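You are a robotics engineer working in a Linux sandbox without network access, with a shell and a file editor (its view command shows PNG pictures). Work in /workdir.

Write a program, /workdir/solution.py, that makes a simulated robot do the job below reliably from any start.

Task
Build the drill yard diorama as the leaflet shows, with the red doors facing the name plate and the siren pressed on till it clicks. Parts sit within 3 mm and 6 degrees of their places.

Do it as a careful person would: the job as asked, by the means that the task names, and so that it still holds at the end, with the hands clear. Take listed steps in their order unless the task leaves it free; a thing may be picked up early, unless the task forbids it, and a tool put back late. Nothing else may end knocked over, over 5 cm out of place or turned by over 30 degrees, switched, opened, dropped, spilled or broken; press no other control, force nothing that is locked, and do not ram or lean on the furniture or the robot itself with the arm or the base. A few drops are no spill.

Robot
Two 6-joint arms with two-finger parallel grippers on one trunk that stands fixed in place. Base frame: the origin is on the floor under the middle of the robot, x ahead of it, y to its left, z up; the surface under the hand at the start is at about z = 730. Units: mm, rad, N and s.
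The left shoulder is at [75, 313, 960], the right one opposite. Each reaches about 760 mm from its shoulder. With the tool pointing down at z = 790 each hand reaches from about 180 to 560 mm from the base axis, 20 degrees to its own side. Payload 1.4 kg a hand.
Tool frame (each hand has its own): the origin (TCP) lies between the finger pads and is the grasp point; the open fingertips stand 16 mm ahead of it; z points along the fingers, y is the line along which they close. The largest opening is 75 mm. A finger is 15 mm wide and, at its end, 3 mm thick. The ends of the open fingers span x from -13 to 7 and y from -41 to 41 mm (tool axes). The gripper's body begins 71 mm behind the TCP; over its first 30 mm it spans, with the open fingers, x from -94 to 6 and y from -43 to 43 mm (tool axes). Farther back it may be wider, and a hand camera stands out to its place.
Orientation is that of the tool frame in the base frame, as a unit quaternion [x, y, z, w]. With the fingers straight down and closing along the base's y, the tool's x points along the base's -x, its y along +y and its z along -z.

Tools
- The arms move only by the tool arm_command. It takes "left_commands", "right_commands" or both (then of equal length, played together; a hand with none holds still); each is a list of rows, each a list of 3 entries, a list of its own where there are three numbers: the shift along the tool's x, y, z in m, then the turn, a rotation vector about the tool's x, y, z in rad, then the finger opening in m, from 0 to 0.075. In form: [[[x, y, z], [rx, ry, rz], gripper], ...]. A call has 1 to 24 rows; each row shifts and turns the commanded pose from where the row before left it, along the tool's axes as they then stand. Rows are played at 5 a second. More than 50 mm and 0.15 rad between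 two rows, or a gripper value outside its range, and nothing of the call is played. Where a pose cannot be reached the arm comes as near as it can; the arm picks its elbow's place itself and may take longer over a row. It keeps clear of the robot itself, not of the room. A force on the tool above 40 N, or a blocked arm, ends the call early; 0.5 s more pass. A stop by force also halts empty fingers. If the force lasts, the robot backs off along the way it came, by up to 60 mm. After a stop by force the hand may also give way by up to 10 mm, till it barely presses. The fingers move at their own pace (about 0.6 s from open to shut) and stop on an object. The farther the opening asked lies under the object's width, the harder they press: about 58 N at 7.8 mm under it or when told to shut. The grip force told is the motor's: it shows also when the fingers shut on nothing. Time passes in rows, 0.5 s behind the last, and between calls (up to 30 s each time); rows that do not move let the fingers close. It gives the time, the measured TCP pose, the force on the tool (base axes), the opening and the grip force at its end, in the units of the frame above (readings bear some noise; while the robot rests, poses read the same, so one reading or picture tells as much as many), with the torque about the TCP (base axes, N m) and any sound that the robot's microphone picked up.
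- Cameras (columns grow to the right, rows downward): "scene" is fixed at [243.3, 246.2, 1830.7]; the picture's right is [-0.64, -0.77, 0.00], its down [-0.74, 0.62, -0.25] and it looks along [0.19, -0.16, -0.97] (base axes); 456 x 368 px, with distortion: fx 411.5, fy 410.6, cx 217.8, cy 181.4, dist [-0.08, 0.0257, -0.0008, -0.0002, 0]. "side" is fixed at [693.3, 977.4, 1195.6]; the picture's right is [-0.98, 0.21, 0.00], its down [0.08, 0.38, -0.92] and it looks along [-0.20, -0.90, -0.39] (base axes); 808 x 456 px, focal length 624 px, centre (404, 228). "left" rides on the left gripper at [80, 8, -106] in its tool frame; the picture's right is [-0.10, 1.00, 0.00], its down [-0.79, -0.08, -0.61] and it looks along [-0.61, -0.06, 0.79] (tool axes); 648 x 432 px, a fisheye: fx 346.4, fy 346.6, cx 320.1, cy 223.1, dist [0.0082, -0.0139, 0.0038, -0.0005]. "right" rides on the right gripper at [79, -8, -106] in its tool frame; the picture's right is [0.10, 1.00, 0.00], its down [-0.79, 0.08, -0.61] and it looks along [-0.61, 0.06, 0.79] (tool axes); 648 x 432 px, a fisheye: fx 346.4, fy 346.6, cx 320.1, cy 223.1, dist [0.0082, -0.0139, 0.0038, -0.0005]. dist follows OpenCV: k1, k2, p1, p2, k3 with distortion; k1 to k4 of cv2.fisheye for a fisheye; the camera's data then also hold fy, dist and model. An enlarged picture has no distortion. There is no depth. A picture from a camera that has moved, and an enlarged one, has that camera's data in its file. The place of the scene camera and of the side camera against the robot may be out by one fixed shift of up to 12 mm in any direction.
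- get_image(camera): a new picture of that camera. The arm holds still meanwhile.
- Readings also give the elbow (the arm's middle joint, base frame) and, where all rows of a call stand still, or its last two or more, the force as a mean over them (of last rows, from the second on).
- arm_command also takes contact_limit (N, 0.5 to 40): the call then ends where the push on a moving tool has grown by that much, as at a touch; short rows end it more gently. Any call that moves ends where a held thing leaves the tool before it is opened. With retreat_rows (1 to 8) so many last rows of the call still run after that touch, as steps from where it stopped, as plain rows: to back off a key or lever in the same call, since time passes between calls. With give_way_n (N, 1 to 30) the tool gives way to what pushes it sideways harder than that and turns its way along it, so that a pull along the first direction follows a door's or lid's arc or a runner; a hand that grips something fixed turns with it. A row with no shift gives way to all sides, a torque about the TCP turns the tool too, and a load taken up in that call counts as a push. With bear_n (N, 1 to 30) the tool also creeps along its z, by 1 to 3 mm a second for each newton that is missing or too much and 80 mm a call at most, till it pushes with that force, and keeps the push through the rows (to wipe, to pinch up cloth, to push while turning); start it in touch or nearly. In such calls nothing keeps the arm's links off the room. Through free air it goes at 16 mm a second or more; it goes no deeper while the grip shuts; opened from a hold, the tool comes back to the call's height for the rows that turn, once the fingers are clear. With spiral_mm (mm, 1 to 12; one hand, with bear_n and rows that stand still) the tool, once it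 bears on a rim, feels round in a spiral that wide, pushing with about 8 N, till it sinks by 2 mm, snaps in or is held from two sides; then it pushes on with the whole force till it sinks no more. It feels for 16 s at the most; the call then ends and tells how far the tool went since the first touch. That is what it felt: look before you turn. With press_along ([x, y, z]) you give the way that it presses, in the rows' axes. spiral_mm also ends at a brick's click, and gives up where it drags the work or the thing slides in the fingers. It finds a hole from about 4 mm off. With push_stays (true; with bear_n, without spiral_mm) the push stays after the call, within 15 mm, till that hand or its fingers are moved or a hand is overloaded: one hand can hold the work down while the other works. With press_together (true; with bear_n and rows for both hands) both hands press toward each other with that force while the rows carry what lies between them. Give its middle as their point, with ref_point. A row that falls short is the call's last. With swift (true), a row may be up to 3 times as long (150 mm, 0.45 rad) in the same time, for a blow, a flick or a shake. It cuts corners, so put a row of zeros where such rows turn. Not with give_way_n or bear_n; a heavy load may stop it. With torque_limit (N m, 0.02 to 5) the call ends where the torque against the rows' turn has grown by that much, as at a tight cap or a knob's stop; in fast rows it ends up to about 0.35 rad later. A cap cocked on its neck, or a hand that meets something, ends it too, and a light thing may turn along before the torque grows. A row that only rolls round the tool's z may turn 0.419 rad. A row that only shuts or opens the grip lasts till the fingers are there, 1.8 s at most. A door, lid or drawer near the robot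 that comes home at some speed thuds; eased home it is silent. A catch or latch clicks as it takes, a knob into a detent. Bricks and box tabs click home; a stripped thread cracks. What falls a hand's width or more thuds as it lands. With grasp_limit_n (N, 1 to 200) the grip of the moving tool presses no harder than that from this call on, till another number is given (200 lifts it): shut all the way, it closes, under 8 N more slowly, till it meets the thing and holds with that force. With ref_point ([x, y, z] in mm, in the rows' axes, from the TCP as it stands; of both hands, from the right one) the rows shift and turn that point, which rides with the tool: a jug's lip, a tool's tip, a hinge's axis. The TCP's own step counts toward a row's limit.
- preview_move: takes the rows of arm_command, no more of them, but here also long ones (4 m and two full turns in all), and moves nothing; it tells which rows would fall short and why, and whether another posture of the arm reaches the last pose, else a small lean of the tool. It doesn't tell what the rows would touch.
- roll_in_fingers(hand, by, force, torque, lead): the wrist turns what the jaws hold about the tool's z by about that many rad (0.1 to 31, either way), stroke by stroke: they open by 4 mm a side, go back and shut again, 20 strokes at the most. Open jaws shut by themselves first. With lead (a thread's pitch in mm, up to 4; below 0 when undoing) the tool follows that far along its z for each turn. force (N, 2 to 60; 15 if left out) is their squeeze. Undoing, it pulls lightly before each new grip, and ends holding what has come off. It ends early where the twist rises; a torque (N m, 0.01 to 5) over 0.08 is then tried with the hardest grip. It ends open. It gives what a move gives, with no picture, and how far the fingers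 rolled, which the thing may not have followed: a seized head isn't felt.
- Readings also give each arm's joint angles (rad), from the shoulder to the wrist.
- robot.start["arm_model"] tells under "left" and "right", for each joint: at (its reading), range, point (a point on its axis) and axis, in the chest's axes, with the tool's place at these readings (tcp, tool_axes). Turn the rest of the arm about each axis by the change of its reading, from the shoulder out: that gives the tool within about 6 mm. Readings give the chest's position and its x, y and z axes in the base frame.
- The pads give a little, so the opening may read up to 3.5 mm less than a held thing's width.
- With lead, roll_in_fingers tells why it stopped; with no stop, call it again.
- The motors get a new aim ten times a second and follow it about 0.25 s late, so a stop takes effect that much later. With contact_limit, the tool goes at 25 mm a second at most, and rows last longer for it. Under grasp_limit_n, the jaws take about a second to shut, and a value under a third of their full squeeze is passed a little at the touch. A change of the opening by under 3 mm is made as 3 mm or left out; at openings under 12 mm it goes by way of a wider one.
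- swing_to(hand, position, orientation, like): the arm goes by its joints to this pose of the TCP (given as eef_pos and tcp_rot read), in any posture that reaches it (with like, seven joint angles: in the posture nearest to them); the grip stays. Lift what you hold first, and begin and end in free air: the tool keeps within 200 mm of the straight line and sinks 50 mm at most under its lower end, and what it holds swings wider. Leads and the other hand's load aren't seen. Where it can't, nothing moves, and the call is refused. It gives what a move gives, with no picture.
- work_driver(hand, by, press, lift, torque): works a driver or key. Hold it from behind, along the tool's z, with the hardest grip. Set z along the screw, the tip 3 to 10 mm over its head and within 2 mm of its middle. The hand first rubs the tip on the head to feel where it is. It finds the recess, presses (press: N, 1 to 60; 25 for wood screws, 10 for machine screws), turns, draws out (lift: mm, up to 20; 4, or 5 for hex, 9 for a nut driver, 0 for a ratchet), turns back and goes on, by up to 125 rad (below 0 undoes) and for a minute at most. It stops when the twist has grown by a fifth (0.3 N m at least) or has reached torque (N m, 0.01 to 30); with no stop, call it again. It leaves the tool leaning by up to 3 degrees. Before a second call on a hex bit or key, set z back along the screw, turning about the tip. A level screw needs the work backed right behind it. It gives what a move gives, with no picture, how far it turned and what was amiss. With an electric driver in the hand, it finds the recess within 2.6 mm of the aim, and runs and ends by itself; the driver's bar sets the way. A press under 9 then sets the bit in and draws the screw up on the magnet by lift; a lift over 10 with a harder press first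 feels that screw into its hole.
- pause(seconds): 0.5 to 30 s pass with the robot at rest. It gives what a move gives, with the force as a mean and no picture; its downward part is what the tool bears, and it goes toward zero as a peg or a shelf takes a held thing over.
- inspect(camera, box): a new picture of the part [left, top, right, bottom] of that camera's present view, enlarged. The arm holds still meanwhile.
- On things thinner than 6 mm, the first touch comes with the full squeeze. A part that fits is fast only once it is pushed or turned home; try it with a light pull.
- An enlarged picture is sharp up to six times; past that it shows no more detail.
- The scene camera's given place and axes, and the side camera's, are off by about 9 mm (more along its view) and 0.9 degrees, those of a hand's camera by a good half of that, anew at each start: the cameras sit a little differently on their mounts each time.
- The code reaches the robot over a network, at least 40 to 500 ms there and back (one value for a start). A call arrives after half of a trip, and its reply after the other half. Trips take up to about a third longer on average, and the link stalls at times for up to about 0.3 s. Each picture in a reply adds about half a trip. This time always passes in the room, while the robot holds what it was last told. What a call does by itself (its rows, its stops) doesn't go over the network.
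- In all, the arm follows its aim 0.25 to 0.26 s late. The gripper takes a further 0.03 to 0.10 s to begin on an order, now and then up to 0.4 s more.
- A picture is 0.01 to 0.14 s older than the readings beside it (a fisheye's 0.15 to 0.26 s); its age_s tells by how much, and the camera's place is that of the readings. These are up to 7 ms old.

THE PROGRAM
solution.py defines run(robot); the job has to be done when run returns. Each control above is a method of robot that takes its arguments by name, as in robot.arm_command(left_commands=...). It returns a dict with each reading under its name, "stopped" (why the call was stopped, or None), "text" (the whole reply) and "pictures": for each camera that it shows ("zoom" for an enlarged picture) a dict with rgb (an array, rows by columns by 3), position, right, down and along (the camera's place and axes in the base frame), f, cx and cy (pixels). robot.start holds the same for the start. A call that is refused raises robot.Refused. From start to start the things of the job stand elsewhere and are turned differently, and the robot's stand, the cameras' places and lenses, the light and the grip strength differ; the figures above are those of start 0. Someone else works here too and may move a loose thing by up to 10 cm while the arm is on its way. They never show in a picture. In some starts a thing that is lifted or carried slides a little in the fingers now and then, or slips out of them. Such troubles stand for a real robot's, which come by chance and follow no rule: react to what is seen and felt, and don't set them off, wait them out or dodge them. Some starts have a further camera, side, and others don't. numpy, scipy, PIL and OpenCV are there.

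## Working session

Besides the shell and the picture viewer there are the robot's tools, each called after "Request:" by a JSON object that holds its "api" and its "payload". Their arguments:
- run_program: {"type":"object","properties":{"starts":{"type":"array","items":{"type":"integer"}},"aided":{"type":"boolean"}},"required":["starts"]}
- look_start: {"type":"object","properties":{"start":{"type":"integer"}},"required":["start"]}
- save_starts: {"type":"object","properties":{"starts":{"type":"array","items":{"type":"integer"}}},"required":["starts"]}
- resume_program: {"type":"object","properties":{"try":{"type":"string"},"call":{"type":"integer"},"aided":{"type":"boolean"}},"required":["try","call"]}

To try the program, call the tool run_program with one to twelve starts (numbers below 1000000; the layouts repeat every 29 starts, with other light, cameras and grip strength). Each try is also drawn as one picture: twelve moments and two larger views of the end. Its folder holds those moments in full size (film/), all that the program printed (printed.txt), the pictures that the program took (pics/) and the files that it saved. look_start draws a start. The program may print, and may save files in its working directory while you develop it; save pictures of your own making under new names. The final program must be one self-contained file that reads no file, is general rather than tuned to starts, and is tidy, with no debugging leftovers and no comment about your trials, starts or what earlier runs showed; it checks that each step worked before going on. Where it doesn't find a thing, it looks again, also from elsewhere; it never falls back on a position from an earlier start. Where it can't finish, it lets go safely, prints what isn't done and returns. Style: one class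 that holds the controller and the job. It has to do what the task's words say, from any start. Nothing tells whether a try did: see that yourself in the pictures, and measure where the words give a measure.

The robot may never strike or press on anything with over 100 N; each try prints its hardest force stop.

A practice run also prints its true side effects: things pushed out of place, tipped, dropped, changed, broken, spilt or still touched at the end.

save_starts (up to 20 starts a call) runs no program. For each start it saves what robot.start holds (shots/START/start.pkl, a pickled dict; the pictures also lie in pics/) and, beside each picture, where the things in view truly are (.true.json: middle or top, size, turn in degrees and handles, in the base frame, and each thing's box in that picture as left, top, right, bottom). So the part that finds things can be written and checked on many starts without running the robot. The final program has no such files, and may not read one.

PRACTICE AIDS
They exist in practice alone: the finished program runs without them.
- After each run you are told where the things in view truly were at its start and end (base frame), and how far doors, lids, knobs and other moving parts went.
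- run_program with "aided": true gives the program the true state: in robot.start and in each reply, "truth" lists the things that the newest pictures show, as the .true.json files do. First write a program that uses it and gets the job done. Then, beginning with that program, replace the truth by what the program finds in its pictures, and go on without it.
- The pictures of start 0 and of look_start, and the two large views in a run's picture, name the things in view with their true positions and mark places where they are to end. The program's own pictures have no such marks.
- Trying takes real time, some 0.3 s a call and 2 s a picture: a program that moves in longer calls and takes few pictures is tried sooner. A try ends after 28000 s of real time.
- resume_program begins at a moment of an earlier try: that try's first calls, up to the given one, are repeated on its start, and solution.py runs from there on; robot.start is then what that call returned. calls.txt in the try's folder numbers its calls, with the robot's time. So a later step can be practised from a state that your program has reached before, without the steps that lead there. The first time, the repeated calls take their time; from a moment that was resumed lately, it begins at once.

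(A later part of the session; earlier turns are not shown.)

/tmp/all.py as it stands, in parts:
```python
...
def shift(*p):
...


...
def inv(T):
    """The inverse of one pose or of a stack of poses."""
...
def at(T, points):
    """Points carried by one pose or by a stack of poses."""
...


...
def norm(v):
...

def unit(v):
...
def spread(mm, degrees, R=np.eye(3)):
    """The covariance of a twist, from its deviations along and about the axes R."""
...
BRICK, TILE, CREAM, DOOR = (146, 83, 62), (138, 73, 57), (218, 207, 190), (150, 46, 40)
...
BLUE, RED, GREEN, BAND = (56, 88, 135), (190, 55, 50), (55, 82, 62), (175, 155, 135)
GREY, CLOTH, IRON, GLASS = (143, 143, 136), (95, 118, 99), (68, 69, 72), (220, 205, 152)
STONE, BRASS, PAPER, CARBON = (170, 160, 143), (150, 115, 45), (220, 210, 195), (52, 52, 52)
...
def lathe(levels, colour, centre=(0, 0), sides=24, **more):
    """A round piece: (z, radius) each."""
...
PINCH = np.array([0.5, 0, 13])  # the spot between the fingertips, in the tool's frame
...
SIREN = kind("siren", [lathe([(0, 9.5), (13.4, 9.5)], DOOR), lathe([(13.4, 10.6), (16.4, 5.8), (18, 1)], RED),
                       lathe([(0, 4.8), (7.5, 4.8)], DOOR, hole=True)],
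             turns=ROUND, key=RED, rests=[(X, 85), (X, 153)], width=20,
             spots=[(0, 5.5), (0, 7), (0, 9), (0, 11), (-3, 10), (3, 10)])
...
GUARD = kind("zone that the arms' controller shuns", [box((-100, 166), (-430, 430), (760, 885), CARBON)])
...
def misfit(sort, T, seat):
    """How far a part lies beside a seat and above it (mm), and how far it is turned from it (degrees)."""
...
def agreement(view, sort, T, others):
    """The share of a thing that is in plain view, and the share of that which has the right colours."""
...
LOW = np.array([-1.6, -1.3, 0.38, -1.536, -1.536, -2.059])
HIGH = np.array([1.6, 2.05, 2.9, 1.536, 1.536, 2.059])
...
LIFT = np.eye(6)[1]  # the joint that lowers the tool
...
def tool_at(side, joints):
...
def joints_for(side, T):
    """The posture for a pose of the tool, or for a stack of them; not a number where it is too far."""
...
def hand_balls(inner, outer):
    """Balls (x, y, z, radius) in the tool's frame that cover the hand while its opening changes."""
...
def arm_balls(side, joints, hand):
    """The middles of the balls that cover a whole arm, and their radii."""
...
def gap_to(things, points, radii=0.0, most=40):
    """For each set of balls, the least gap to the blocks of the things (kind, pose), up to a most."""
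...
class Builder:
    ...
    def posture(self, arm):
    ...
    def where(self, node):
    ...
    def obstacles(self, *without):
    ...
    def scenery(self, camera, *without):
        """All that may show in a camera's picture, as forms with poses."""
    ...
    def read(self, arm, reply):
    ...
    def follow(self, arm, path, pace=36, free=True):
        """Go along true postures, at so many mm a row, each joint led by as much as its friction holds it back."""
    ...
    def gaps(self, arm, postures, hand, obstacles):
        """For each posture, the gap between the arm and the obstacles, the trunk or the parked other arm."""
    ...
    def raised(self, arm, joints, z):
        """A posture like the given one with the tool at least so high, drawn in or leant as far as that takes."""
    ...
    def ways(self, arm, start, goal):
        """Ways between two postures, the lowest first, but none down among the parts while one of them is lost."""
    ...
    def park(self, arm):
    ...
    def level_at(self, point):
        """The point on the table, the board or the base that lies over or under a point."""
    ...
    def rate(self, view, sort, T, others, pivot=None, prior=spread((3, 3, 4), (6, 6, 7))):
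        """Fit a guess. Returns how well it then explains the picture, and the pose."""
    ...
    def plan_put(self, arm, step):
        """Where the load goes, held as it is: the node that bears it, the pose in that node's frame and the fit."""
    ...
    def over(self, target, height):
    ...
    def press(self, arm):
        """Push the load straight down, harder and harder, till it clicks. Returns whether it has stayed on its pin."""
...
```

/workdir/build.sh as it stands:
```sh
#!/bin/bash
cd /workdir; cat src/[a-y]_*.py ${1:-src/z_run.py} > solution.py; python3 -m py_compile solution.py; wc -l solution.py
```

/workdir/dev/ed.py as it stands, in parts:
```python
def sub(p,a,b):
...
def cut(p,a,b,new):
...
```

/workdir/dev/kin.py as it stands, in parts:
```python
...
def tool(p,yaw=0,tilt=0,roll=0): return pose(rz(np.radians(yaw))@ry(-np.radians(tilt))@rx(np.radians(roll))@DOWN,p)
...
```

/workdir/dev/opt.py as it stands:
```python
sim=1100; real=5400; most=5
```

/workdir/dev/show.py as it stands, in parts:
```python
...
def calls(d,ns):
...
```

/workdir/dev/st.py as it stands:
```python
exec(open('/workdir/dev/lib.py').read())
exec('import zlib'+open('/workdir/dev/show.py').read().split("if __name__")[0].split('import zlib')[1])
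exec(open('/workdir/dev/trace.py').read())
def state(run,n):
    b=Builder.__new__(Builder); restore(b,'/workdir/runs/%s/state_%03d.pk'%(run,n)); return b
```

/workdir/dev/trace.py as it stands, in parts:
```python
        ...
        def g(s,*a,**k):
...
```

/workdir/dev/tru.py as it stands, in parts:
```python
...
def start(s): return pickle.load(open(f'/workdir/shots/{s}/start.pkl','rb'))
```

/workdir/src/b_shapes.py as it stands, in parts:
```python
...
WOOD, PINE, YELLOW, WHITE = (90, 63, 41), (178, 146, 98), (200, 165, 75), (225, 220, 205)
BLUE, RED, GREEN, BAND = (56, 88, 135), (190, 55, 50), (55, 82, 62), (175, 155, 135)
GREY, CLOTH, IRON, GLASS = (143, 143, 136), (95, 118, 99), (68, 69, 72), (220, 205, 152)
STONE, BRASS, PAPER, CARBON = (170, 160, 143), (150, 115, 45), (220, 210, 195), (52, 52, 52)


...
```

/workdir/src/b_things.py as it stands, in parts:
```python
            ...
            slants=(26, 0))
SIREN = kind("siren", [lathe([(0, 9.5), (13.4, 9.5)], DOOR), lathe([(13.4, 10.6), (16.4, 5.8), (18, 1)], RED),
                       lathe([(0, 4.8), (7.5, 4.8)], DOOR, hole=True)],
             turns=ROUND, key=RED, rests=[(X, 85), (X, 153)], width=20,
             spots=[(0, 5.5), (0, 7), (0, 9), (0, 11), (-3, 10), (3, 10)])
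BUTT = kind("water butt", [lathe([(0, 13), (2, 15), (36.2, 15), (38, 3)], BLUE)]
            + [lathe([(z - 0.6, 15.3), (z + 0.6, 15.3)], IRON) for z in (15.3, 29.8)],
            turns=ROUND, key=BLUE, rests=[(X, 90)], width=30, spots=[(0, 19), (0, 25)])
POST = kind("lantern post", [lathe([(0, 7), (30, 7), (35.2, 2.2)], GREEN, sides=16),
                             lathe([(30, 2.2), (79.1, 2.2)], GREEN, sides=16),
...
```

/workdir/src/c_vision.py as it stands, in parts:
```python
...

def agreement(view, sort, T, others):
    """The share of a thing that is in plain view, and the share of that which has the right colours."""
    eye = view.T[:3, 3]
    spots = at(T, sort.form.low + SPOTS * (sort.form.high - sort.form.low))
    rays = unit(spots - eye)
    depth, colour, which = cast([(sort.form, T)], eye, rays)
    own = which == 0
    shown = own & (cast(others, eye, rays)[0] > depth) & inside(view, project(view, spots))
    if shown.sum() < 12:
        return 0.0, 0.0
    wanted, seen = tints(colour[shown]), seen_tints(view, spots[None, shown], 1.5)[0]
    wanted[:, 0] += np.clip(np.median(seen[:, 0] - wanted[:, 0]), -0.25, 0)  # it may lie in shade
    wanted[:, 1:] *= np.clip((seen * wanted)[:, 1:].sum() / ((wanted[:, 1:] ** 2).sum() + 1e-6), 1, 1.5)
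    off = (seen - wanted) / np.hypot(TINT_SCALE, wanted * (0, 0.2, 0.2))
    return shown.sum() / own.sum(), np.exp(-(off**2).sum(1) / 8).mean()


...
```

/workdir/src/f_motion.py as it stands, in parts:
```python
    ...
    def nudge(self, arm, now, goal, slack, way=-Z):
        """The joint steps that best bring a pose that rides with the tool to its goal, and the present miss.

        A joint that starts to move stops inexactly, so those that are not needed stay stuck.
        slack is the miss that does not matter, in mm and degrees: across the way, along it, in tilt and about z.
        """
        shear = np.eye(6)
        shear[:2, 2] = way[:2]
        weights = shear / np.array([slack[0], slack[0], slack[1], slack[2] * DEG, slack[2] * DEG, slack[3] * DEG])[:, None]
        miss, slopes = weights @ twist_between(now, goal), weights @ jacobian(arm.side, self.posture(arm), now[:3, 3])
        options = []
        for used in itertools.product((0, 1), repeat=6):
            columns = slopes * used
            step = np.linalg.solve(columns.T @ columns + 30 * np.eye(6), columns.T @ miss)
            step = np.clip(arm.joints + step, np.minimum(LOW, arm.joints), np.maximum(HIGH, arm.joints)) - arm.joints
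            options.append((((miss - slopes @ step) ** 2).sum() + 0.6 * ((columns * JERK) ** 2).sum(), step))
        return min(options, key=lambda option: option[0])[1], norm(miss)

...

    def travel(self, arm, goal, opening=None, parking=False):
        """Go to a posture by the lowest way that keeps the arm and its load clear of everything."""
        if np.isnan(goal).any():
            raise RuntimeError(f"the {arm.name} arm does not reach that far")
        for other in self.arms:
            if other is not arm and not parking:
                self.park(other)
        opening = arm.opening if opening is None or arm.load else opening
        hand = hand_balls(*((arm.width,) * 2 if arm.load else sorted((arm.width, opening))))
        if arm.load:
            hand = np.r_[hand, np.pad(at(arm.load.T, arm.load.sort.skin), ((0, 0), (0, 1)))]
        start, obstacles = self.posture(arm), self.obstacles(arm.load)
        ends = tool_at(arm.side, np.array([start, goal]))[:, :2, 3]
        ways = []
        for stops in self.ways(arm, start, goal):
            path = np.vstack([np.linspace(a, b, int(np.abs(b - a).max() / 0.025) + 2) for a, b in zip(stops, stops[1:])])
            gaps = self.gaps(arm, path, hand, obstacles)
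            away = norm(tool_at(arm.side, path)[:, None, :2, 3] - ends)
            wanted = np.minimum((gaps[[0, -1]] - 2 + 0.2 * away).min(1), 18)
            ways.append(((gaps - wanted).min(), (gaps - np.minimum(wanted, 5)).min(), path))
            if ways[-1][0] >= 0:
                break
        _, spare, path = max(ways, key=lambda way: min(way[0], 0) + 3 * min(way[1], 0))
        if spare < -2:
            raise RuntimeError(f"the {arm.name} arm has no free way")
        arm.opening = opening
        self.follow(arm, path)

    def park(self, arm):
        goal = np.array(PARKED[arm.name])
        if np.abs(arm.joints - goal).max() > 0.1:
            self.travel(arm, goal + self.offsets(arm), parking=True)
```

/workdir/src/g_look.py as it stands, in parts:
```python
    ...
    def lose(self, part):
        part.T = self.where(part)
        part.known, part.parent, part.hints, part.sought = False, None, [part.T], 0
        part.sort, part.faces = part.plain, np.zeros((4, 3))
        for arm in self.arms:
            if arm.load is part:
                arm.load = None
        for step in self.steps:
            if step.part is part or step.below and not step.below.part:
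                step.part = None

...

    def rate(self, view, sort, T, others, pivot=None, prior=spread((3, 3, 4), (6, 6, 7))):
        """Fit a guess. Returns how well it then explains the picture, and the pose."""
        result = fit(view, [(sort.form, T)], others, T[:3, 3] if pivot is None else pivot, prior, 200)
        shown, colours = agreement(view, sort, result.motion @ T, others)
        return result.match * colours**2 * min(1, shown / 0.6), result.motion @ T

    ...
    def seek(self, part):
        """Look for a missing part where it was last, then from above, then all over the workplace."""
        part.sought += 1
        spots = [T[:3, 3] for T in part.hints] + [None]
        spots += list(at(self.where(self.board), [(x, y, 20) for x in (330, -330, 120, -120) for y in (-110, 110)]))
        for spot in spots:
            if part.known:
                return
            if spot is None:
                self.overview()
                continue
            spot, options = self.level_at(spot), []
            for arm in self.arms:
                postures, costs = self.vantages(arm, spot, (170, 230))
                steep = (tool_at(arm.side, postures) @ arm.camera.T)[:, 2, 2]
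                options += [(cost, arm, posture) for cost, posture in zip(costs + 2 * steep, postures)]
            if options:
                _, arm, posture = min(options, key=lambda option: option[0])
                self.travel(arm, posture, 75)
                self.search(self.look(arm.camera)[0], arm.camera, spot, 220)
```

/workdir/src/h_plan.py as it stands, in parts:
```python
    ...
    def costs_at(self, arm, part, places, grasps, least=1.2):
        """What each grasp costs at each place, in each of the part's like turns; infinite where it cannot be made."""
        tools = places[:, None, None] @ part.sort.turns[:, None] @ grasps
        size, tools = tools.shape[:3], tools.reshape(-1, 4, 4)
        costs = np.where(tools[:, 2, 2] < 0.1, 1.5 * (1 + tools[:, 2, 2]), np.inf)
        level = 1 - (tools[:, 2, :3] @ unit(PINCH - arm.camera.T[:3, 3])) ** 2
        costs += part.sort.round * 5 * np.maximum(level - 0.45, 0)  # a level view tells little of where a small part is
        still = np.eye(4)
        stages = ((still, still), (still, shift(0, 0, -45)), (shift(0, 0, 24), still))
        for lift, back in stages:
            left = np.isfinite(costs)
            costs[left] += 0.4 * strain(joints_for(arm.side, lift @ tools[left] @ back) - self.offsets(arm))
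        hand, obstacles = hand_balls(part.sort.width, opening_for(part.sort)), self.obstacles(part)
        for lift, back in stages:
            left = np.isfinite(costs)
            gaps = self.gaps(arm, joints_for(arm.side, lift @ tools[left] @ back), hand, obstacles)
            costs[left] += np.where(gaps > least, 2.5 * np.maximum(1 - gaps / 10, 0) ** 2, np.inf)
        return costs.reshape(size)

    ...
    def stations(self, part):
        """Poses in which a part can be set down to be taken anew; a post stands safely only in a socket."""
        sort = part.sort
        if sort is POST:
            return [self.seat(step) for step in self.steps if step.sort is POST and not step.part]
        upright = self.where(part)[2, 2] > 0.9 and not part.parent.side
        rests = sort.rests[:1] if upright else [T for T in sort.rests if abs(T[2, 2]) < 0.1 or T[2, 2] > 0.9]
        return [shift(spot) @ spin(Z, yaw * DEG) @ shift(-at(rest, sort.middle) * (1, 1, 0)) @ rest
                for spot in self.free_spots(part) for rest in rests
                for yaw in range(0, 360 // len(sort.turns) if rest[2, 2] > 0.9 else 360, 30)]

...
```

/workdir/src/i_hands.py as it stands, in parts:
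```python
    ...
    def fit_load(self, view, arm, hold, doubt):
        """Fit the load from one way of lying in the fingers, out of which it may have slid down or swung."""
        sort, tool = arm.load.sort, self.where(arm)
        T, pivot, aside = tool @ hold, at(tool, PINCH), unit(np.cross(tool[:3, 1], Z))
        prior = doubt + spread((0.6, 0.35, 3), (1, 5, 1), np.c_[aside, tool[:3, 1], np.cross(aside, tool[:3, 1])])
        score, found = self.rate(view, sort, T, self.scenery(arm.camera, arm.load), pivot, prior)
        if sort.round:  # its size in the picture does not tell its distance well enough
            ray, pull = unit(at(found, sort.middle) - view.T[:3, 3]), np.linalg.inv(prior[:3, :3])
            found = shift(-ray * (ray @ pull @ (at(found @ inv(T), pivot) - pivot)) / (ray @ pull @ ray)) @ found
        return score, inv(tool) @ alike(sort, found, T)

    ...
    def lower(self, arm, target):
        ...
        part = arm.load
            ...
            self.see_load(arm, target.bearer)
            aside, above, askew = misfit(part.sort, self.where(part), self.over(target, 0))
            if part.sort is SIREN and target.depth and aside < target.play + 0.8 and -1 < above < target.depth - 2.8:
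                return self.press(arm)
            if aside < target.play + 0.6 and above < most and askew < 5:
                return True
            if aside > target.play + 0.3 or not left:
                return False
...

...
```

View /tmp/s.png

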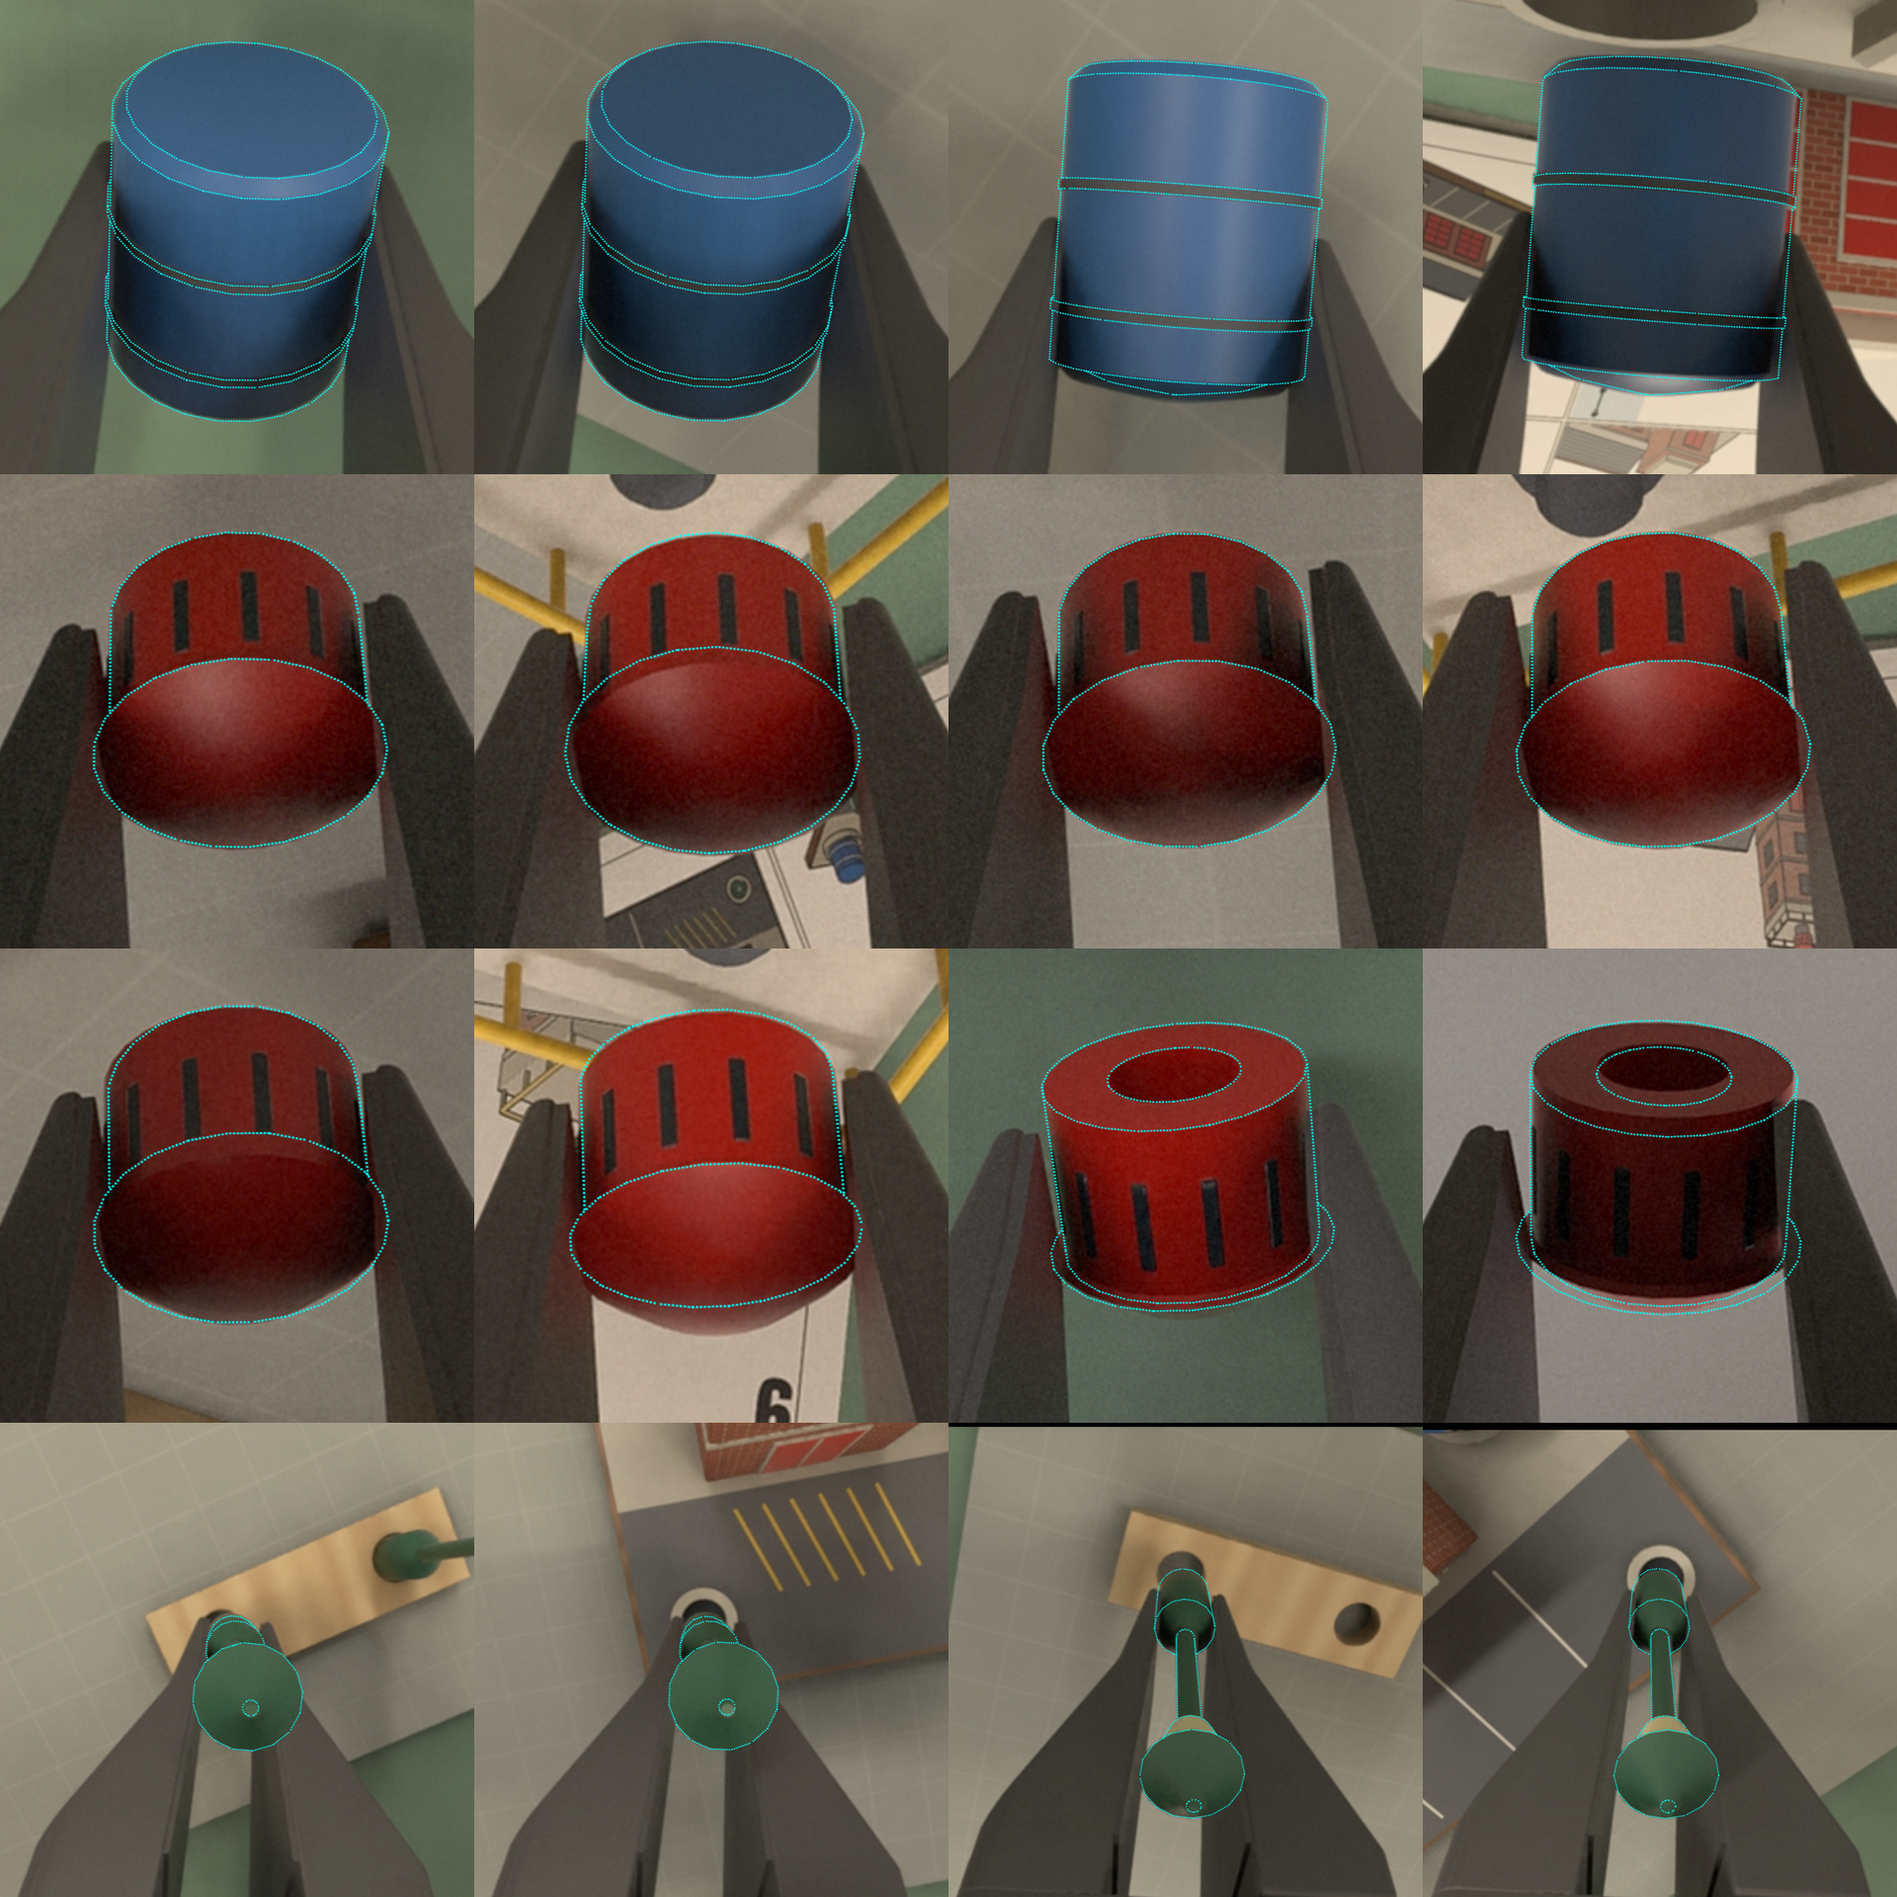

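```bash
cd /workdir/dev; cat ed.py; cat > e1.py <<'E'
from ed import *
sub('b_things','''[lathe([(0, 13), (2, 15), (36.2, 15), (38, 3)], BLUE)]
            + [lathe([(z - 0.6, 15.3), (z + 0.6, 15.3)], IRON) for z in (15.3, 29.8)],''','''[lathe([(0, 13.3), (1.7, 15), (34.4, 15), (36.6, 9.5), (38, 1)], BLUE)]
            + [lathe([(z - 0.6, 15.3), (z + 0.6, 15.3)], IRON) for z in (13.5, 27.9)],''')
sub('b_things','''[lathe([(0, 9.5), (13.4, 9.5)], DOOR), lathe([(13.4, 10.6), (16.4, 5.8), (18, 1)], RED),
                       lathe([(0, 4.8), (7.5, 4.8)], DOOR, hole=True)],''','''[lathe([(0, 9.5), (13.4, 9.5)], SCARLET), lathe([(13.4, 10.4), (16.4, 5.8), (18, 1)], RED),
                       lathe([(0, 4.8), (7.5, 4.8)], DOOR, hole=True)],''')
sub('b_things','(0, 7), (30, 7), (35.2, 2.2)','(0, 7), (29, 7), (35.2, 2.2)')
sub('b_shapes','STONE, BRASS, PAPER, CARBON = (170, 160, 143), (150, 115, 45), (220, 210, 195), (52, 52, 52)','STONE, BRASS, PAPER, CARBON = (170, 160, 143), (150, 115, 45), (220, 210, 195), (52, 52, 52)\nSCARLET = (220, 52, 45)')
sub('b_shapes','(190, 55, 50)','(180, 48, 43)')
sub('c_vision','def agreement(view, sort, T, others):','def agreement(view, sort, T, others, shade=0.25):')
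sub('c_vision','np.median(seen[:, 0] - wanted[:, 0]), -0.25, 0)','np.median(seen[:, 0] - wanted[:, 0]), -shade, 0)')
sub('g_look','''    def rate(self, view, sort, T, others, pivot=None, prior=spread((3, 3, 4), (6, 6, 7))):''','''    def rate(self, view, sort, T, others, pivot=None, prior=spread((3, 3, 4), (6, 6, 7)), shade=0.25):''')
sub('g_look','''        shown, colours = agreement(view, sort, result.motion @ T, others)
        return result.match * colours**2''','''        shown, colours = agreement(view, sort, result.motion @ T, others, shade)
        return result.match * colours**2''')
sub('i_hands','''        prior = doubt + spread((0.6, 0.35, 3), (1, 5, 1), np.c_[aside, tool[:3, 1], np.cross(aside, tool[:3, 1])])
        score, found = self.rate(view, sort, T, self.scenery(arm.camera, arm.load), pivot, prior)''','''        axes = np.c_[aside, tool[:3, 1], np.cross(aside, tool[:3, 1])]
        prior = doubt + spread((0.6, 0.35, 3), (1, 1.5 if sort is SIREN else 5, 1), axes)
        score, found = self.rate(view, sort, T, self.scenery(arm.camera, arm.load), pivot, prior, shade=1.1)''')
E
python3 e1.py; cd ../runs; for r in 011_start2 017_start9; do grep -B6 -A8 "left the tool" $r/trace.txt | cut -c1-170; done; grep -l "left the tool" */trace.txt; cat ../dev/events.py
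```

```text
def sub(p,a,b):
    p='/workdir/src/'+p+'.py'; s=open(p).read(); assert a in s,(p,a); open(p,'w').write(s.replace(a,b))
def cut(p,a,b,new):
    p='/workdir/src/'+p+'.py'; s=open(p).read(); i=s.index(a); j=s.index(b,i) if b else len(s); open(p,'w').write(s[:i]+new+s[j:])
284   486   see right 
284   486     load 0.40 [14.2  0.5 -7. ] axis [ 49  -3 -87] anchor [13.4  0.  -6.9]
284   486  put right lantern post
284   486   plan_put right lantern post
284   486     -> base [371.5 211.5 737.6] tilt 29
285   491   lose lantern post
285   491   !! RuntimeError('the right arm was stopped: stopped in row 11 (right hand): the held thing left the tool; the commanded pose is now the measured one')
285   491  withdraw left
285   491  withdraw right
286   493   grip 35 -> 35.1
287   495  seek lantern post
289   497   see right base 0.45/101 1.7mm 0.2d
289   497   found ('lantern post', [379, -155, 734], -0.02)
289   497  pick lantern post lantern post
289   497   plan_pick lantern post lantern post 
016_start12/trace.txt
016_start9/trace.txt
017_start9/trace.txt
018_start4/trace.txt
018_start9/trace.txt
"""events.py RUNGLOB : jumps of things in the truth while no hand is near them."""
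import sys,glob,pickle,zlib,numpy as np
for d in sorted(glob.glob('/workdir/runs/'+sys.argv[1])):
    f=open(d+'/log.pk','rb'); last={}; n=-1; out=[]
    while True:
        try: name,k,r=pickle.loads(zlib.decompress(pickle.load(f)))
        except EOFError: break
        n+=1
        if 'left_eef_pos' in r: R=r
        for t in r.get('truth') or []:
            key=t.get('id') or t['name']; c=np.array(t['centre'],float)
            L=last.setdefault(key,[])
            near=min(np.linalg.norm(np.array(R[h+'_eef_pos'])-c) for h in('left','right'))
            j=min(range(len(L)),key=lambda i:np.linalg.norm(L[i]-c)) if L else None
            if j is not None and np.linalg.norm(L[j]-c)<4: L[j]=c; continue
            if near>70 and n>30 and L: out.append('%d %s %s t%.0f'%(n,t['name'][-10:],c.round().astype(int).tolist(),t.get('tilt',0)))
            L.append(c)
    print(d[-12:],out[:12])grep: 011_start2/trace.txt: No such file or directory
```

```bash
cd /workdir/runs; for r in 016_start12 016_start9; do grep -B5 -A4 "left the tool" $r/trace.txt | cut -c1-150; done; ls; grep -c "grip 0" 01[678]*/trace.txt; cd ../dev; cat > t25.py <<'E'
exec(open('/workdir/dev/st.py').read())
for run,n in (('017_start9',285),('018_start9',35),('018_start4',124)):
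    C=calls('/workdir/runs/'+run,[n-1,n]); 
    for k in (n-1,n):
        r=C[k][2]; h='left' if run[-1]=='4' else 'right'
        print(run,k,r.get(h+'_eef_pos'),r.get(h+'_grip_width'),len(C[k][1].get(h+'_commands',[])),[l for l in r['text'].split('\n') if 'heard' in l or 'sound' in l])
E
python3 t25.py
```

```text
144   171   plan_pick roof roof 
144   171     -> left at [256.5 -21.1 733.8] pinch [32.  0.  8.] tilt 7 
147   181   see left base 0.46/249 4.9mm 0.5d; board 0.48/246 1.8mm 0.1d; roof 0.65/247 2.7mm 0.8d; NO ground 0.73/35 0.4mm 0.0d
149   183   see left base 0.47/231 2.2mm 0.4d; board 0.53/246 1.8mm 0.2d; roof 0.59/247 0.3mm 0.9d; NO window 0.71/13 0.0mm 0.0d
149   183     miss [-1.1 -1.1 -0.6] [-0.2 -1.  -0.4] 1.4 step [-8  0  0  0  9  7]
150   185   !! RuntimeError('the left arm was stopped: stopped in row 2 (left hand): the held thing left the tool; the commanded pose is now the measu
150   185  withdraw left
151   186   grip 60.6 -> 60.7
152   188  withdraw right
152   188  pick roof roof
202   329     -> left at [547.2 224.9 731.7] pinch [ 0.  0. 26.] tilt 7 
204   336   see left base 0.54/250 1.8mm 0.3d; window 0.62/229 1.1mm 1.0d
206   339   see left base 0.48/201 1.5mm 0.2d; window 0.61/231 0.7mm 0.3d
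206   339     miss [-1.2 -3.2 -3.2] [ 0.1 -0.3 -0.3] 3.2 step [  0   5   0   0 -19  -8]
207   341     miss [ 0.9 -0.4  0.4] [ 1.2 -0.8  0.3] 1.1 step [ 0  0  0 -5  0  6]
208   343   !! RuntimeError('the left arm was stopped: stopped in row 2 (left hand): the held thing left the tool; the commanded pose is now the measu
208   343  withdraw left
209   344   grip 54.6 -> 54.6
210   346  withdraw right
210   346  pick window storey window storey
--
242   409   plan_pick window storey window storey 
242   409     -> left at [571.1 109.9 731.5] pinch [ 0.  0. 26.] tilt 15 
244   415   see left base 0.66/73 0.8mm 0.1d; window 0.66/223 1.3mm 0.4d
246   418   see left base 0.53/48 1.6mm 0.2d; window 0.60/224 0.6mm 0.1d
246   418     miss [ 1.4 -0.3  0.8] [-0.1 -0.2  0.4] 1.2 step [ 0  0  0 -5  0  0]
247   421   !! RuntimeError('the left arm was stopped: stopped in row 2 (left hand): the held thing left the tool; the commanded pose is now the measu
247   421  withdraw left
248   422   grip 49.6 -> 49.1
249   424  withdraw right
249   424  pick window storey window storey
010_start1
010_start11
010_start13
010_start14
010_start17
010_start20
010_start21
010_start26
010_start28
010_start6
010_start8
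010_start9
012_start11
012_start14
012_start2
012_start26
012_start5
012_start7
014_start14
014_start4
014_start7
014_start9
016_start0
016_start12
016_start21
016_start4
016_start8
016_start9
017_start12
017_start4
017_start8
017_start9
018_start12
018_start4
018_start8
018_start9
016_start0/trace.txt:2
016_start12/trace.txt:2
016_start21/trace.txt:12
016_start4/trace.txt:6
016_start8/trace.txt:2
016_start9/trace.txt:5
017_start12/trace.txt:2
017_start4/trace.txt:9
017_start8/trace.txt:0
017_start9/trace.txt:11
018_start12/trace.txt:11
018_start4/trace.txt:10
018_start8/trace.txt:13
018_start9/trace.txt:1
017_start9 284 None None 0 []
017_start9 285 [428.8, -179.7, 986.9] 0.0 24 ['heard: thud']
018_start9 34 None None 0 []
018_start9 35 [443.9, -3.4, 824.5] 10.5 15 []
018_start4 123 [421.7, -82.6, 757.6] 57.6 2 []
018_start4 124 [422.9, -83.3, 780.7] 49.2 4 []
```

```bash
cd /workdir; ./build.sh dev/tail_dev.py; cd dev; cat lib.py | head -40; cat > t26.py <<'E'
exec(open('/workdir/dev/st.py').read())
b=state('018_start4',250); arm=b.arms[0]; st=b.steps[7]; part=arm.load
t=b.plan_put(arm,st); goal=joints_for(1,b.over(t,t.depth+16)@inv(part.T)); start=b.posture(arm)
print(start.round(2),goal.round(2))
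hand=np.r_[hand_balls(20,20),np.pad(at(part.T,part.sort.skin),((0,0),(0,1)))]; obs=b.obstacles(part)
for stops in b.ways(arm,start,goal):
    path=np.vstack([np.linspace(a,c,20) for a,c in zip(stops,stops[1:])]); g=b.gaps(arm,path,hand,obs); i=g.argmin()
    who=min(obs+[(GUARD,np.eye(4))],key=lambda o:gap_to([o],*arm_balls(1,path[i:i+1],hand))[0])[0].name
    print([tool_at(1,s)[:3,3].round().astype(int).tolist() for s in stops],g.min().round(),i,who)
E
python3 t26.py
```

```text
1808 solution.py
import sys,glob,pickle,time
sys.path.insert(0,'/workdir/dev')
exec(compile(''.join(open(f).read() for f in sorted(glob.glob('/workdir/src/[a-y]_*.py'))),'/tmp/all.py','exec'))
open('/tmp/all.py','w').write(''.join(open(f).read() for f in sorted(glob.glob('/workdir/src/[a-y]_*.py'))))
from mont import mont
import kin,tru
np.set_printoptions(precision=2,suppress=True,linewidth=170)
def overlay(view,things,others=(),crop=None,up=1,gamma=.8,size=600):
    e=edge_points(view,list(things),list(others),1,4000)
    im=(255*(view.rgb/255.)**gamma).astype('u1'); u=project(view,e.points)
    if crop and len(u):
        c=(u.min(0)+u.max(0))/2; h=(u.max(0)-u.min(0)).max()*crop/2
        k=size/(2*h); M=np.array([[k,0,size/2-k*c[0]],[0,k,size/2-k*c[1]]])
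        im=cv2.warpAffine(im,M,(size,size),flags=cv2.INTER_CUBIC); u=u*k+M[:,2]
    elif up>1:
        im=cv2.resize(im,None,fx=up,fy=up,interpolation=cv2.INTER_CUBIC); u=(u+.5)*up-.5
    for p in u: cv2.circle(im,(int(p[0]*16),int(p[1]*16)),10,(0,255,255),-1,cv2.LINE_AA,4)
    return im
def render(view,things,k=2):
    h,w=view.rgb.shape[:2]; px=np.stack(np.meshgrid(np.arange(0,w,k),np.arange(0,h,k)),-1)
    r=rays_through(view,px).reshape(-1,3)
    return np.vstack([cast(things,view.T[:3,3],r[i:i+20000])[1] for i in range(0,len(r),20000)]).reshape(px.shape[0],-1,3).astype('u1')
NAMES={'tower ground storey':GROUND,'tower window storey':WINDOW,'tower roof deck':DECK,'model pump house':HOUSE,'pump house roof':ROOF,'model water butt':BUTT,'model lantern post':POST,'model siren':SIREN,'diorama base':BASE}
def world(truth):
    out=[]
    for t in truth:
        if t['name'] in NAMES:
            k=NAMES[t['name']]; R=spin(Z,t['yaw']*DEG)
            if t['tilt']>45: R=R@spin(X,t['tilt']*DEG)
            elif t['tilt']>1:
                c=np.array(t['centre'])-[b for b in truth if b['name']=='diorama base'][0]['centre']
                way=X*np.sign(c[0]) if 160-abs(c[0])<380-abs(c[1]) else Y*np.sign(c[1])
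                R=spin(np.cross(Z,way),t['tilt']*DEG)@R
            out.append((k,shift(t['centre'])@R@shift(-k.middle)))
    B=[T for n,T in out if n is BASE][0]@shift(0,0,-9)
    return out+[(BOARD,B),(TABLE,B)]
[-1.19  0.85  1.44  0.83  0.04 -1.95] [ 0.08  0.39  1.98 -0.06 -1.37 -0.72]
[[278, -112, 779], [278, -112, 779], [440, 117, 779], [440, 117, 955], [483, 178, 955]] -42.0 37 table
[[278, -112, 779], [278, -112, 779], [417, 84, 779], [417, 84, 955], [483, 178, 955]] -45.0 36 table
[[278, -112, 779], [278, -112, 804], [440, 117, 804], [440, 117, 955], [483, 178, 955]] -35.0 34 roof deck
[[278, -112, 779], [278, -112, 804], [417, 84, 804], [417, 84, 955], [483, 178, 955]] -29.0 36 board
[[278, -112, 779], [278, -112, 834], [440, 117, 834], [440, 117, 955], [483, 178, 955]] -24.0 37 window storey
[[278, -112, 779], [278, -112, 834], [417, 84, 834], [417, 84, 955], [483, 178, 955]] -12.0 36 base
[[278, -112, 779], [483, 178, 955]] -37.0 11 window storey
[[278, -112, 779], [278, -112, 955], [483, 178, 955], [483, 178, 955]] -23.0 32 roof deck
[[278, -112, 779], [278, -112, 980], [483, 178, 980], [483, 178, 955]] -5.0 33 roof deck
[[278, -112, 779], [278, -112, 1005], [483, 178, 1005], [483, 178, 955]] -2.0 8 trunk
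[[278, -112, 779], [278, -112, 1039], [483, 178, 1039], [483, 178, 955]] -3.0 7 trunk
[[278, -112, 779], [278, -112, 1039], [483, 178, 1039], [483, 178, 955]] -3.0 7 trunk
[[278, -112, 779], [278, -112, 1039], [483, 178, 1039], [483, 178, 955]] -3.0 7 trunk
```

```bash
cd /workdir/dev; cat > e2.py <<'E'
from ed import *
# detours
sub('f_motion','''    def travel(self, arm, goal, opening=None, parking=False):''','''    def detours(self, arm, start, goal):
        """Ways through postures picked at random."""
        heights = tool_at(arm.side, np.array([start, goal]))[:, 2, 3]
        for _ in range(50):
            first, last = (self.raised(arm, end, np.random.uniform(z + 15, heights.max() + 120))
                           for end, z in zip((start, goal), heights))
            between = np.random.normal((first + last) / 2 - 0.15 * LIFT, 0.25)
            yield [start, first, np.clip(between, LOW + 0.1, HIGH - 0.1), last, goal]

    def travel(self, arm, goal, opening=None, parking=False):''')
cut('f_motion','''        ways = []
        for stops in self.ways(''','''    def park(''','''        for plans in (self.ways, self.detours):
            ways = []
            for stops in plans(arm, start, goal):
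                path = np.vstack([np.linspace(a, b, int(np.abs(b - a).max() / 0.025) + 2) for a, b in zip(stops, stops[1:])])
                gaps = self.gaps(arm, path, hand, obstacles)
                away = norm(tool_at(arm.side, path)[:, None, :2, 3] - ends)
                wanted = np.minimum((gaps[[0, -1]] - 2 + 0.2 * away).min(1), 18)
                ways.append(((gaps - wanted).min(), (gaps - np.minimum(wanted, 5)).min(), path))
                if ways[-1][0] >= 0:
                    break
            _, spare, path = max(ways, key=lambda way: min(way[0], 0) + 3 * min(way[1], 0))
            if spare > -2:
                arm.opening = opening
                return self.follow(arm, path)
        raise RuntimeError(f"the {arm.name} arm has no free way")

''')
sub('h_plan','''        level = 1 - (tools[:, 2, :3] @ unit(PINCH - arm.camera.T[:3, 3])) ** 2
        costs += part.sort.round * 5 * np.maximum(level - 0.45, 0)  # a level view tells little of where a small part is
''','''        gaze = tools[:, 2, :3] @ unit(PINCH - arm.camera.T[:3, 3])  # a level view tells little of where a small part is
        costs += part.sort.round * 5 * np.maximum(0.55 + gaze * abs(gaze), 0) + 10 * np.maximum(gaze, 0)
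''')
sub('h_plan','''if rest[2, 2] > 0.9 else 360, 30)]''','''if rest[2, 2] > 0.9 else 360, 60 if sort.round else 30)]''')
sub('i_hands','''            aside, above, askew = misfit(part.sort, self.where(part), self.over(target, 0))
            if part.sort is SIREN and target.depth and aside < target.play + 0.8 and -1 < above < target.depth - 2.8:
                return self.press(arm)
            if aside < target.play + 0.6 and above < most and askew < 5:
                return True
''','''            T, seat = self.where(part), self.over(target, 0)
            ray = unit(T[:3, 3] - self.where(arm.camera)[:3, 3])  # a round part's distance is not known exactly
            level = ray[:2] @ ray[:2] + 1e-6
            T = shift(ray * np.clip(ray[:2] @ (seat - T)[:2, 3] / level, -4 * level, 4 * level) * part.sort.round) @ T
            aside, above, askew = misfit(part.sort, T, seat)
            if part.sort is SIREN and target.depth:
                if aside < target.play + 0.8 and -2 < above < target.depth - 2.8:
                    return self.press(arm)
            elif aside < target.play + 0.6 and above < most and askew < 5:
                part.T = inv(self.where(arm)) @ T
                return True
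''')
# fallen hint
sub('g_look','''        part.T = self.where(part)
        part.known, part.parent, part.hints, part.sought = False, None, [part.T], 0
''','''        part.T = self.where(part)
        falls = np.array([shift(0, 0, -drop) @ part.T for drop in range(0, 400, 2)])
        free = gap_to(self.obstacles(part), at(falls, part.sort.skin)) > 0
        part.known, part.parent, part.hints, part.sought = False, None, [falls[free.argmin()]], 0
''')
sub('g_look','''            spot, options = self.level_at(spot), []
''','''            options = []
''')
sub('g_look','''for x in (330, -330, 120, -120) for y in (-110, 110)]))''','''for x in (330, -330, 120, -120) for y in (-110, 110)]))''')
E
python3 e2.py; grep -n "hints" ../src/*.py | cut -c1-170
```

```text
../src/e_belief.py:60:                             faces=np.zeros((4, 3)), hints=[], sought=0, absent=False, clicked=False, score=0.3)
../src/g_look.py:183:        part.known, part.parent, part.hints, part.sought = False, None, [falls[free.argmin()]], 0
../src/g_look.py:214:                poses = [T for part in missing if part.sort is sort for T in part.hints]
../src/g_look.py:305:            post.hints = [self.where(self.board) @ shift(*site, BOARD_HEIGHT)]
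../src/g_look.py:314:        spots = [T[:3, 3] for T in part.hints] + [None]
```

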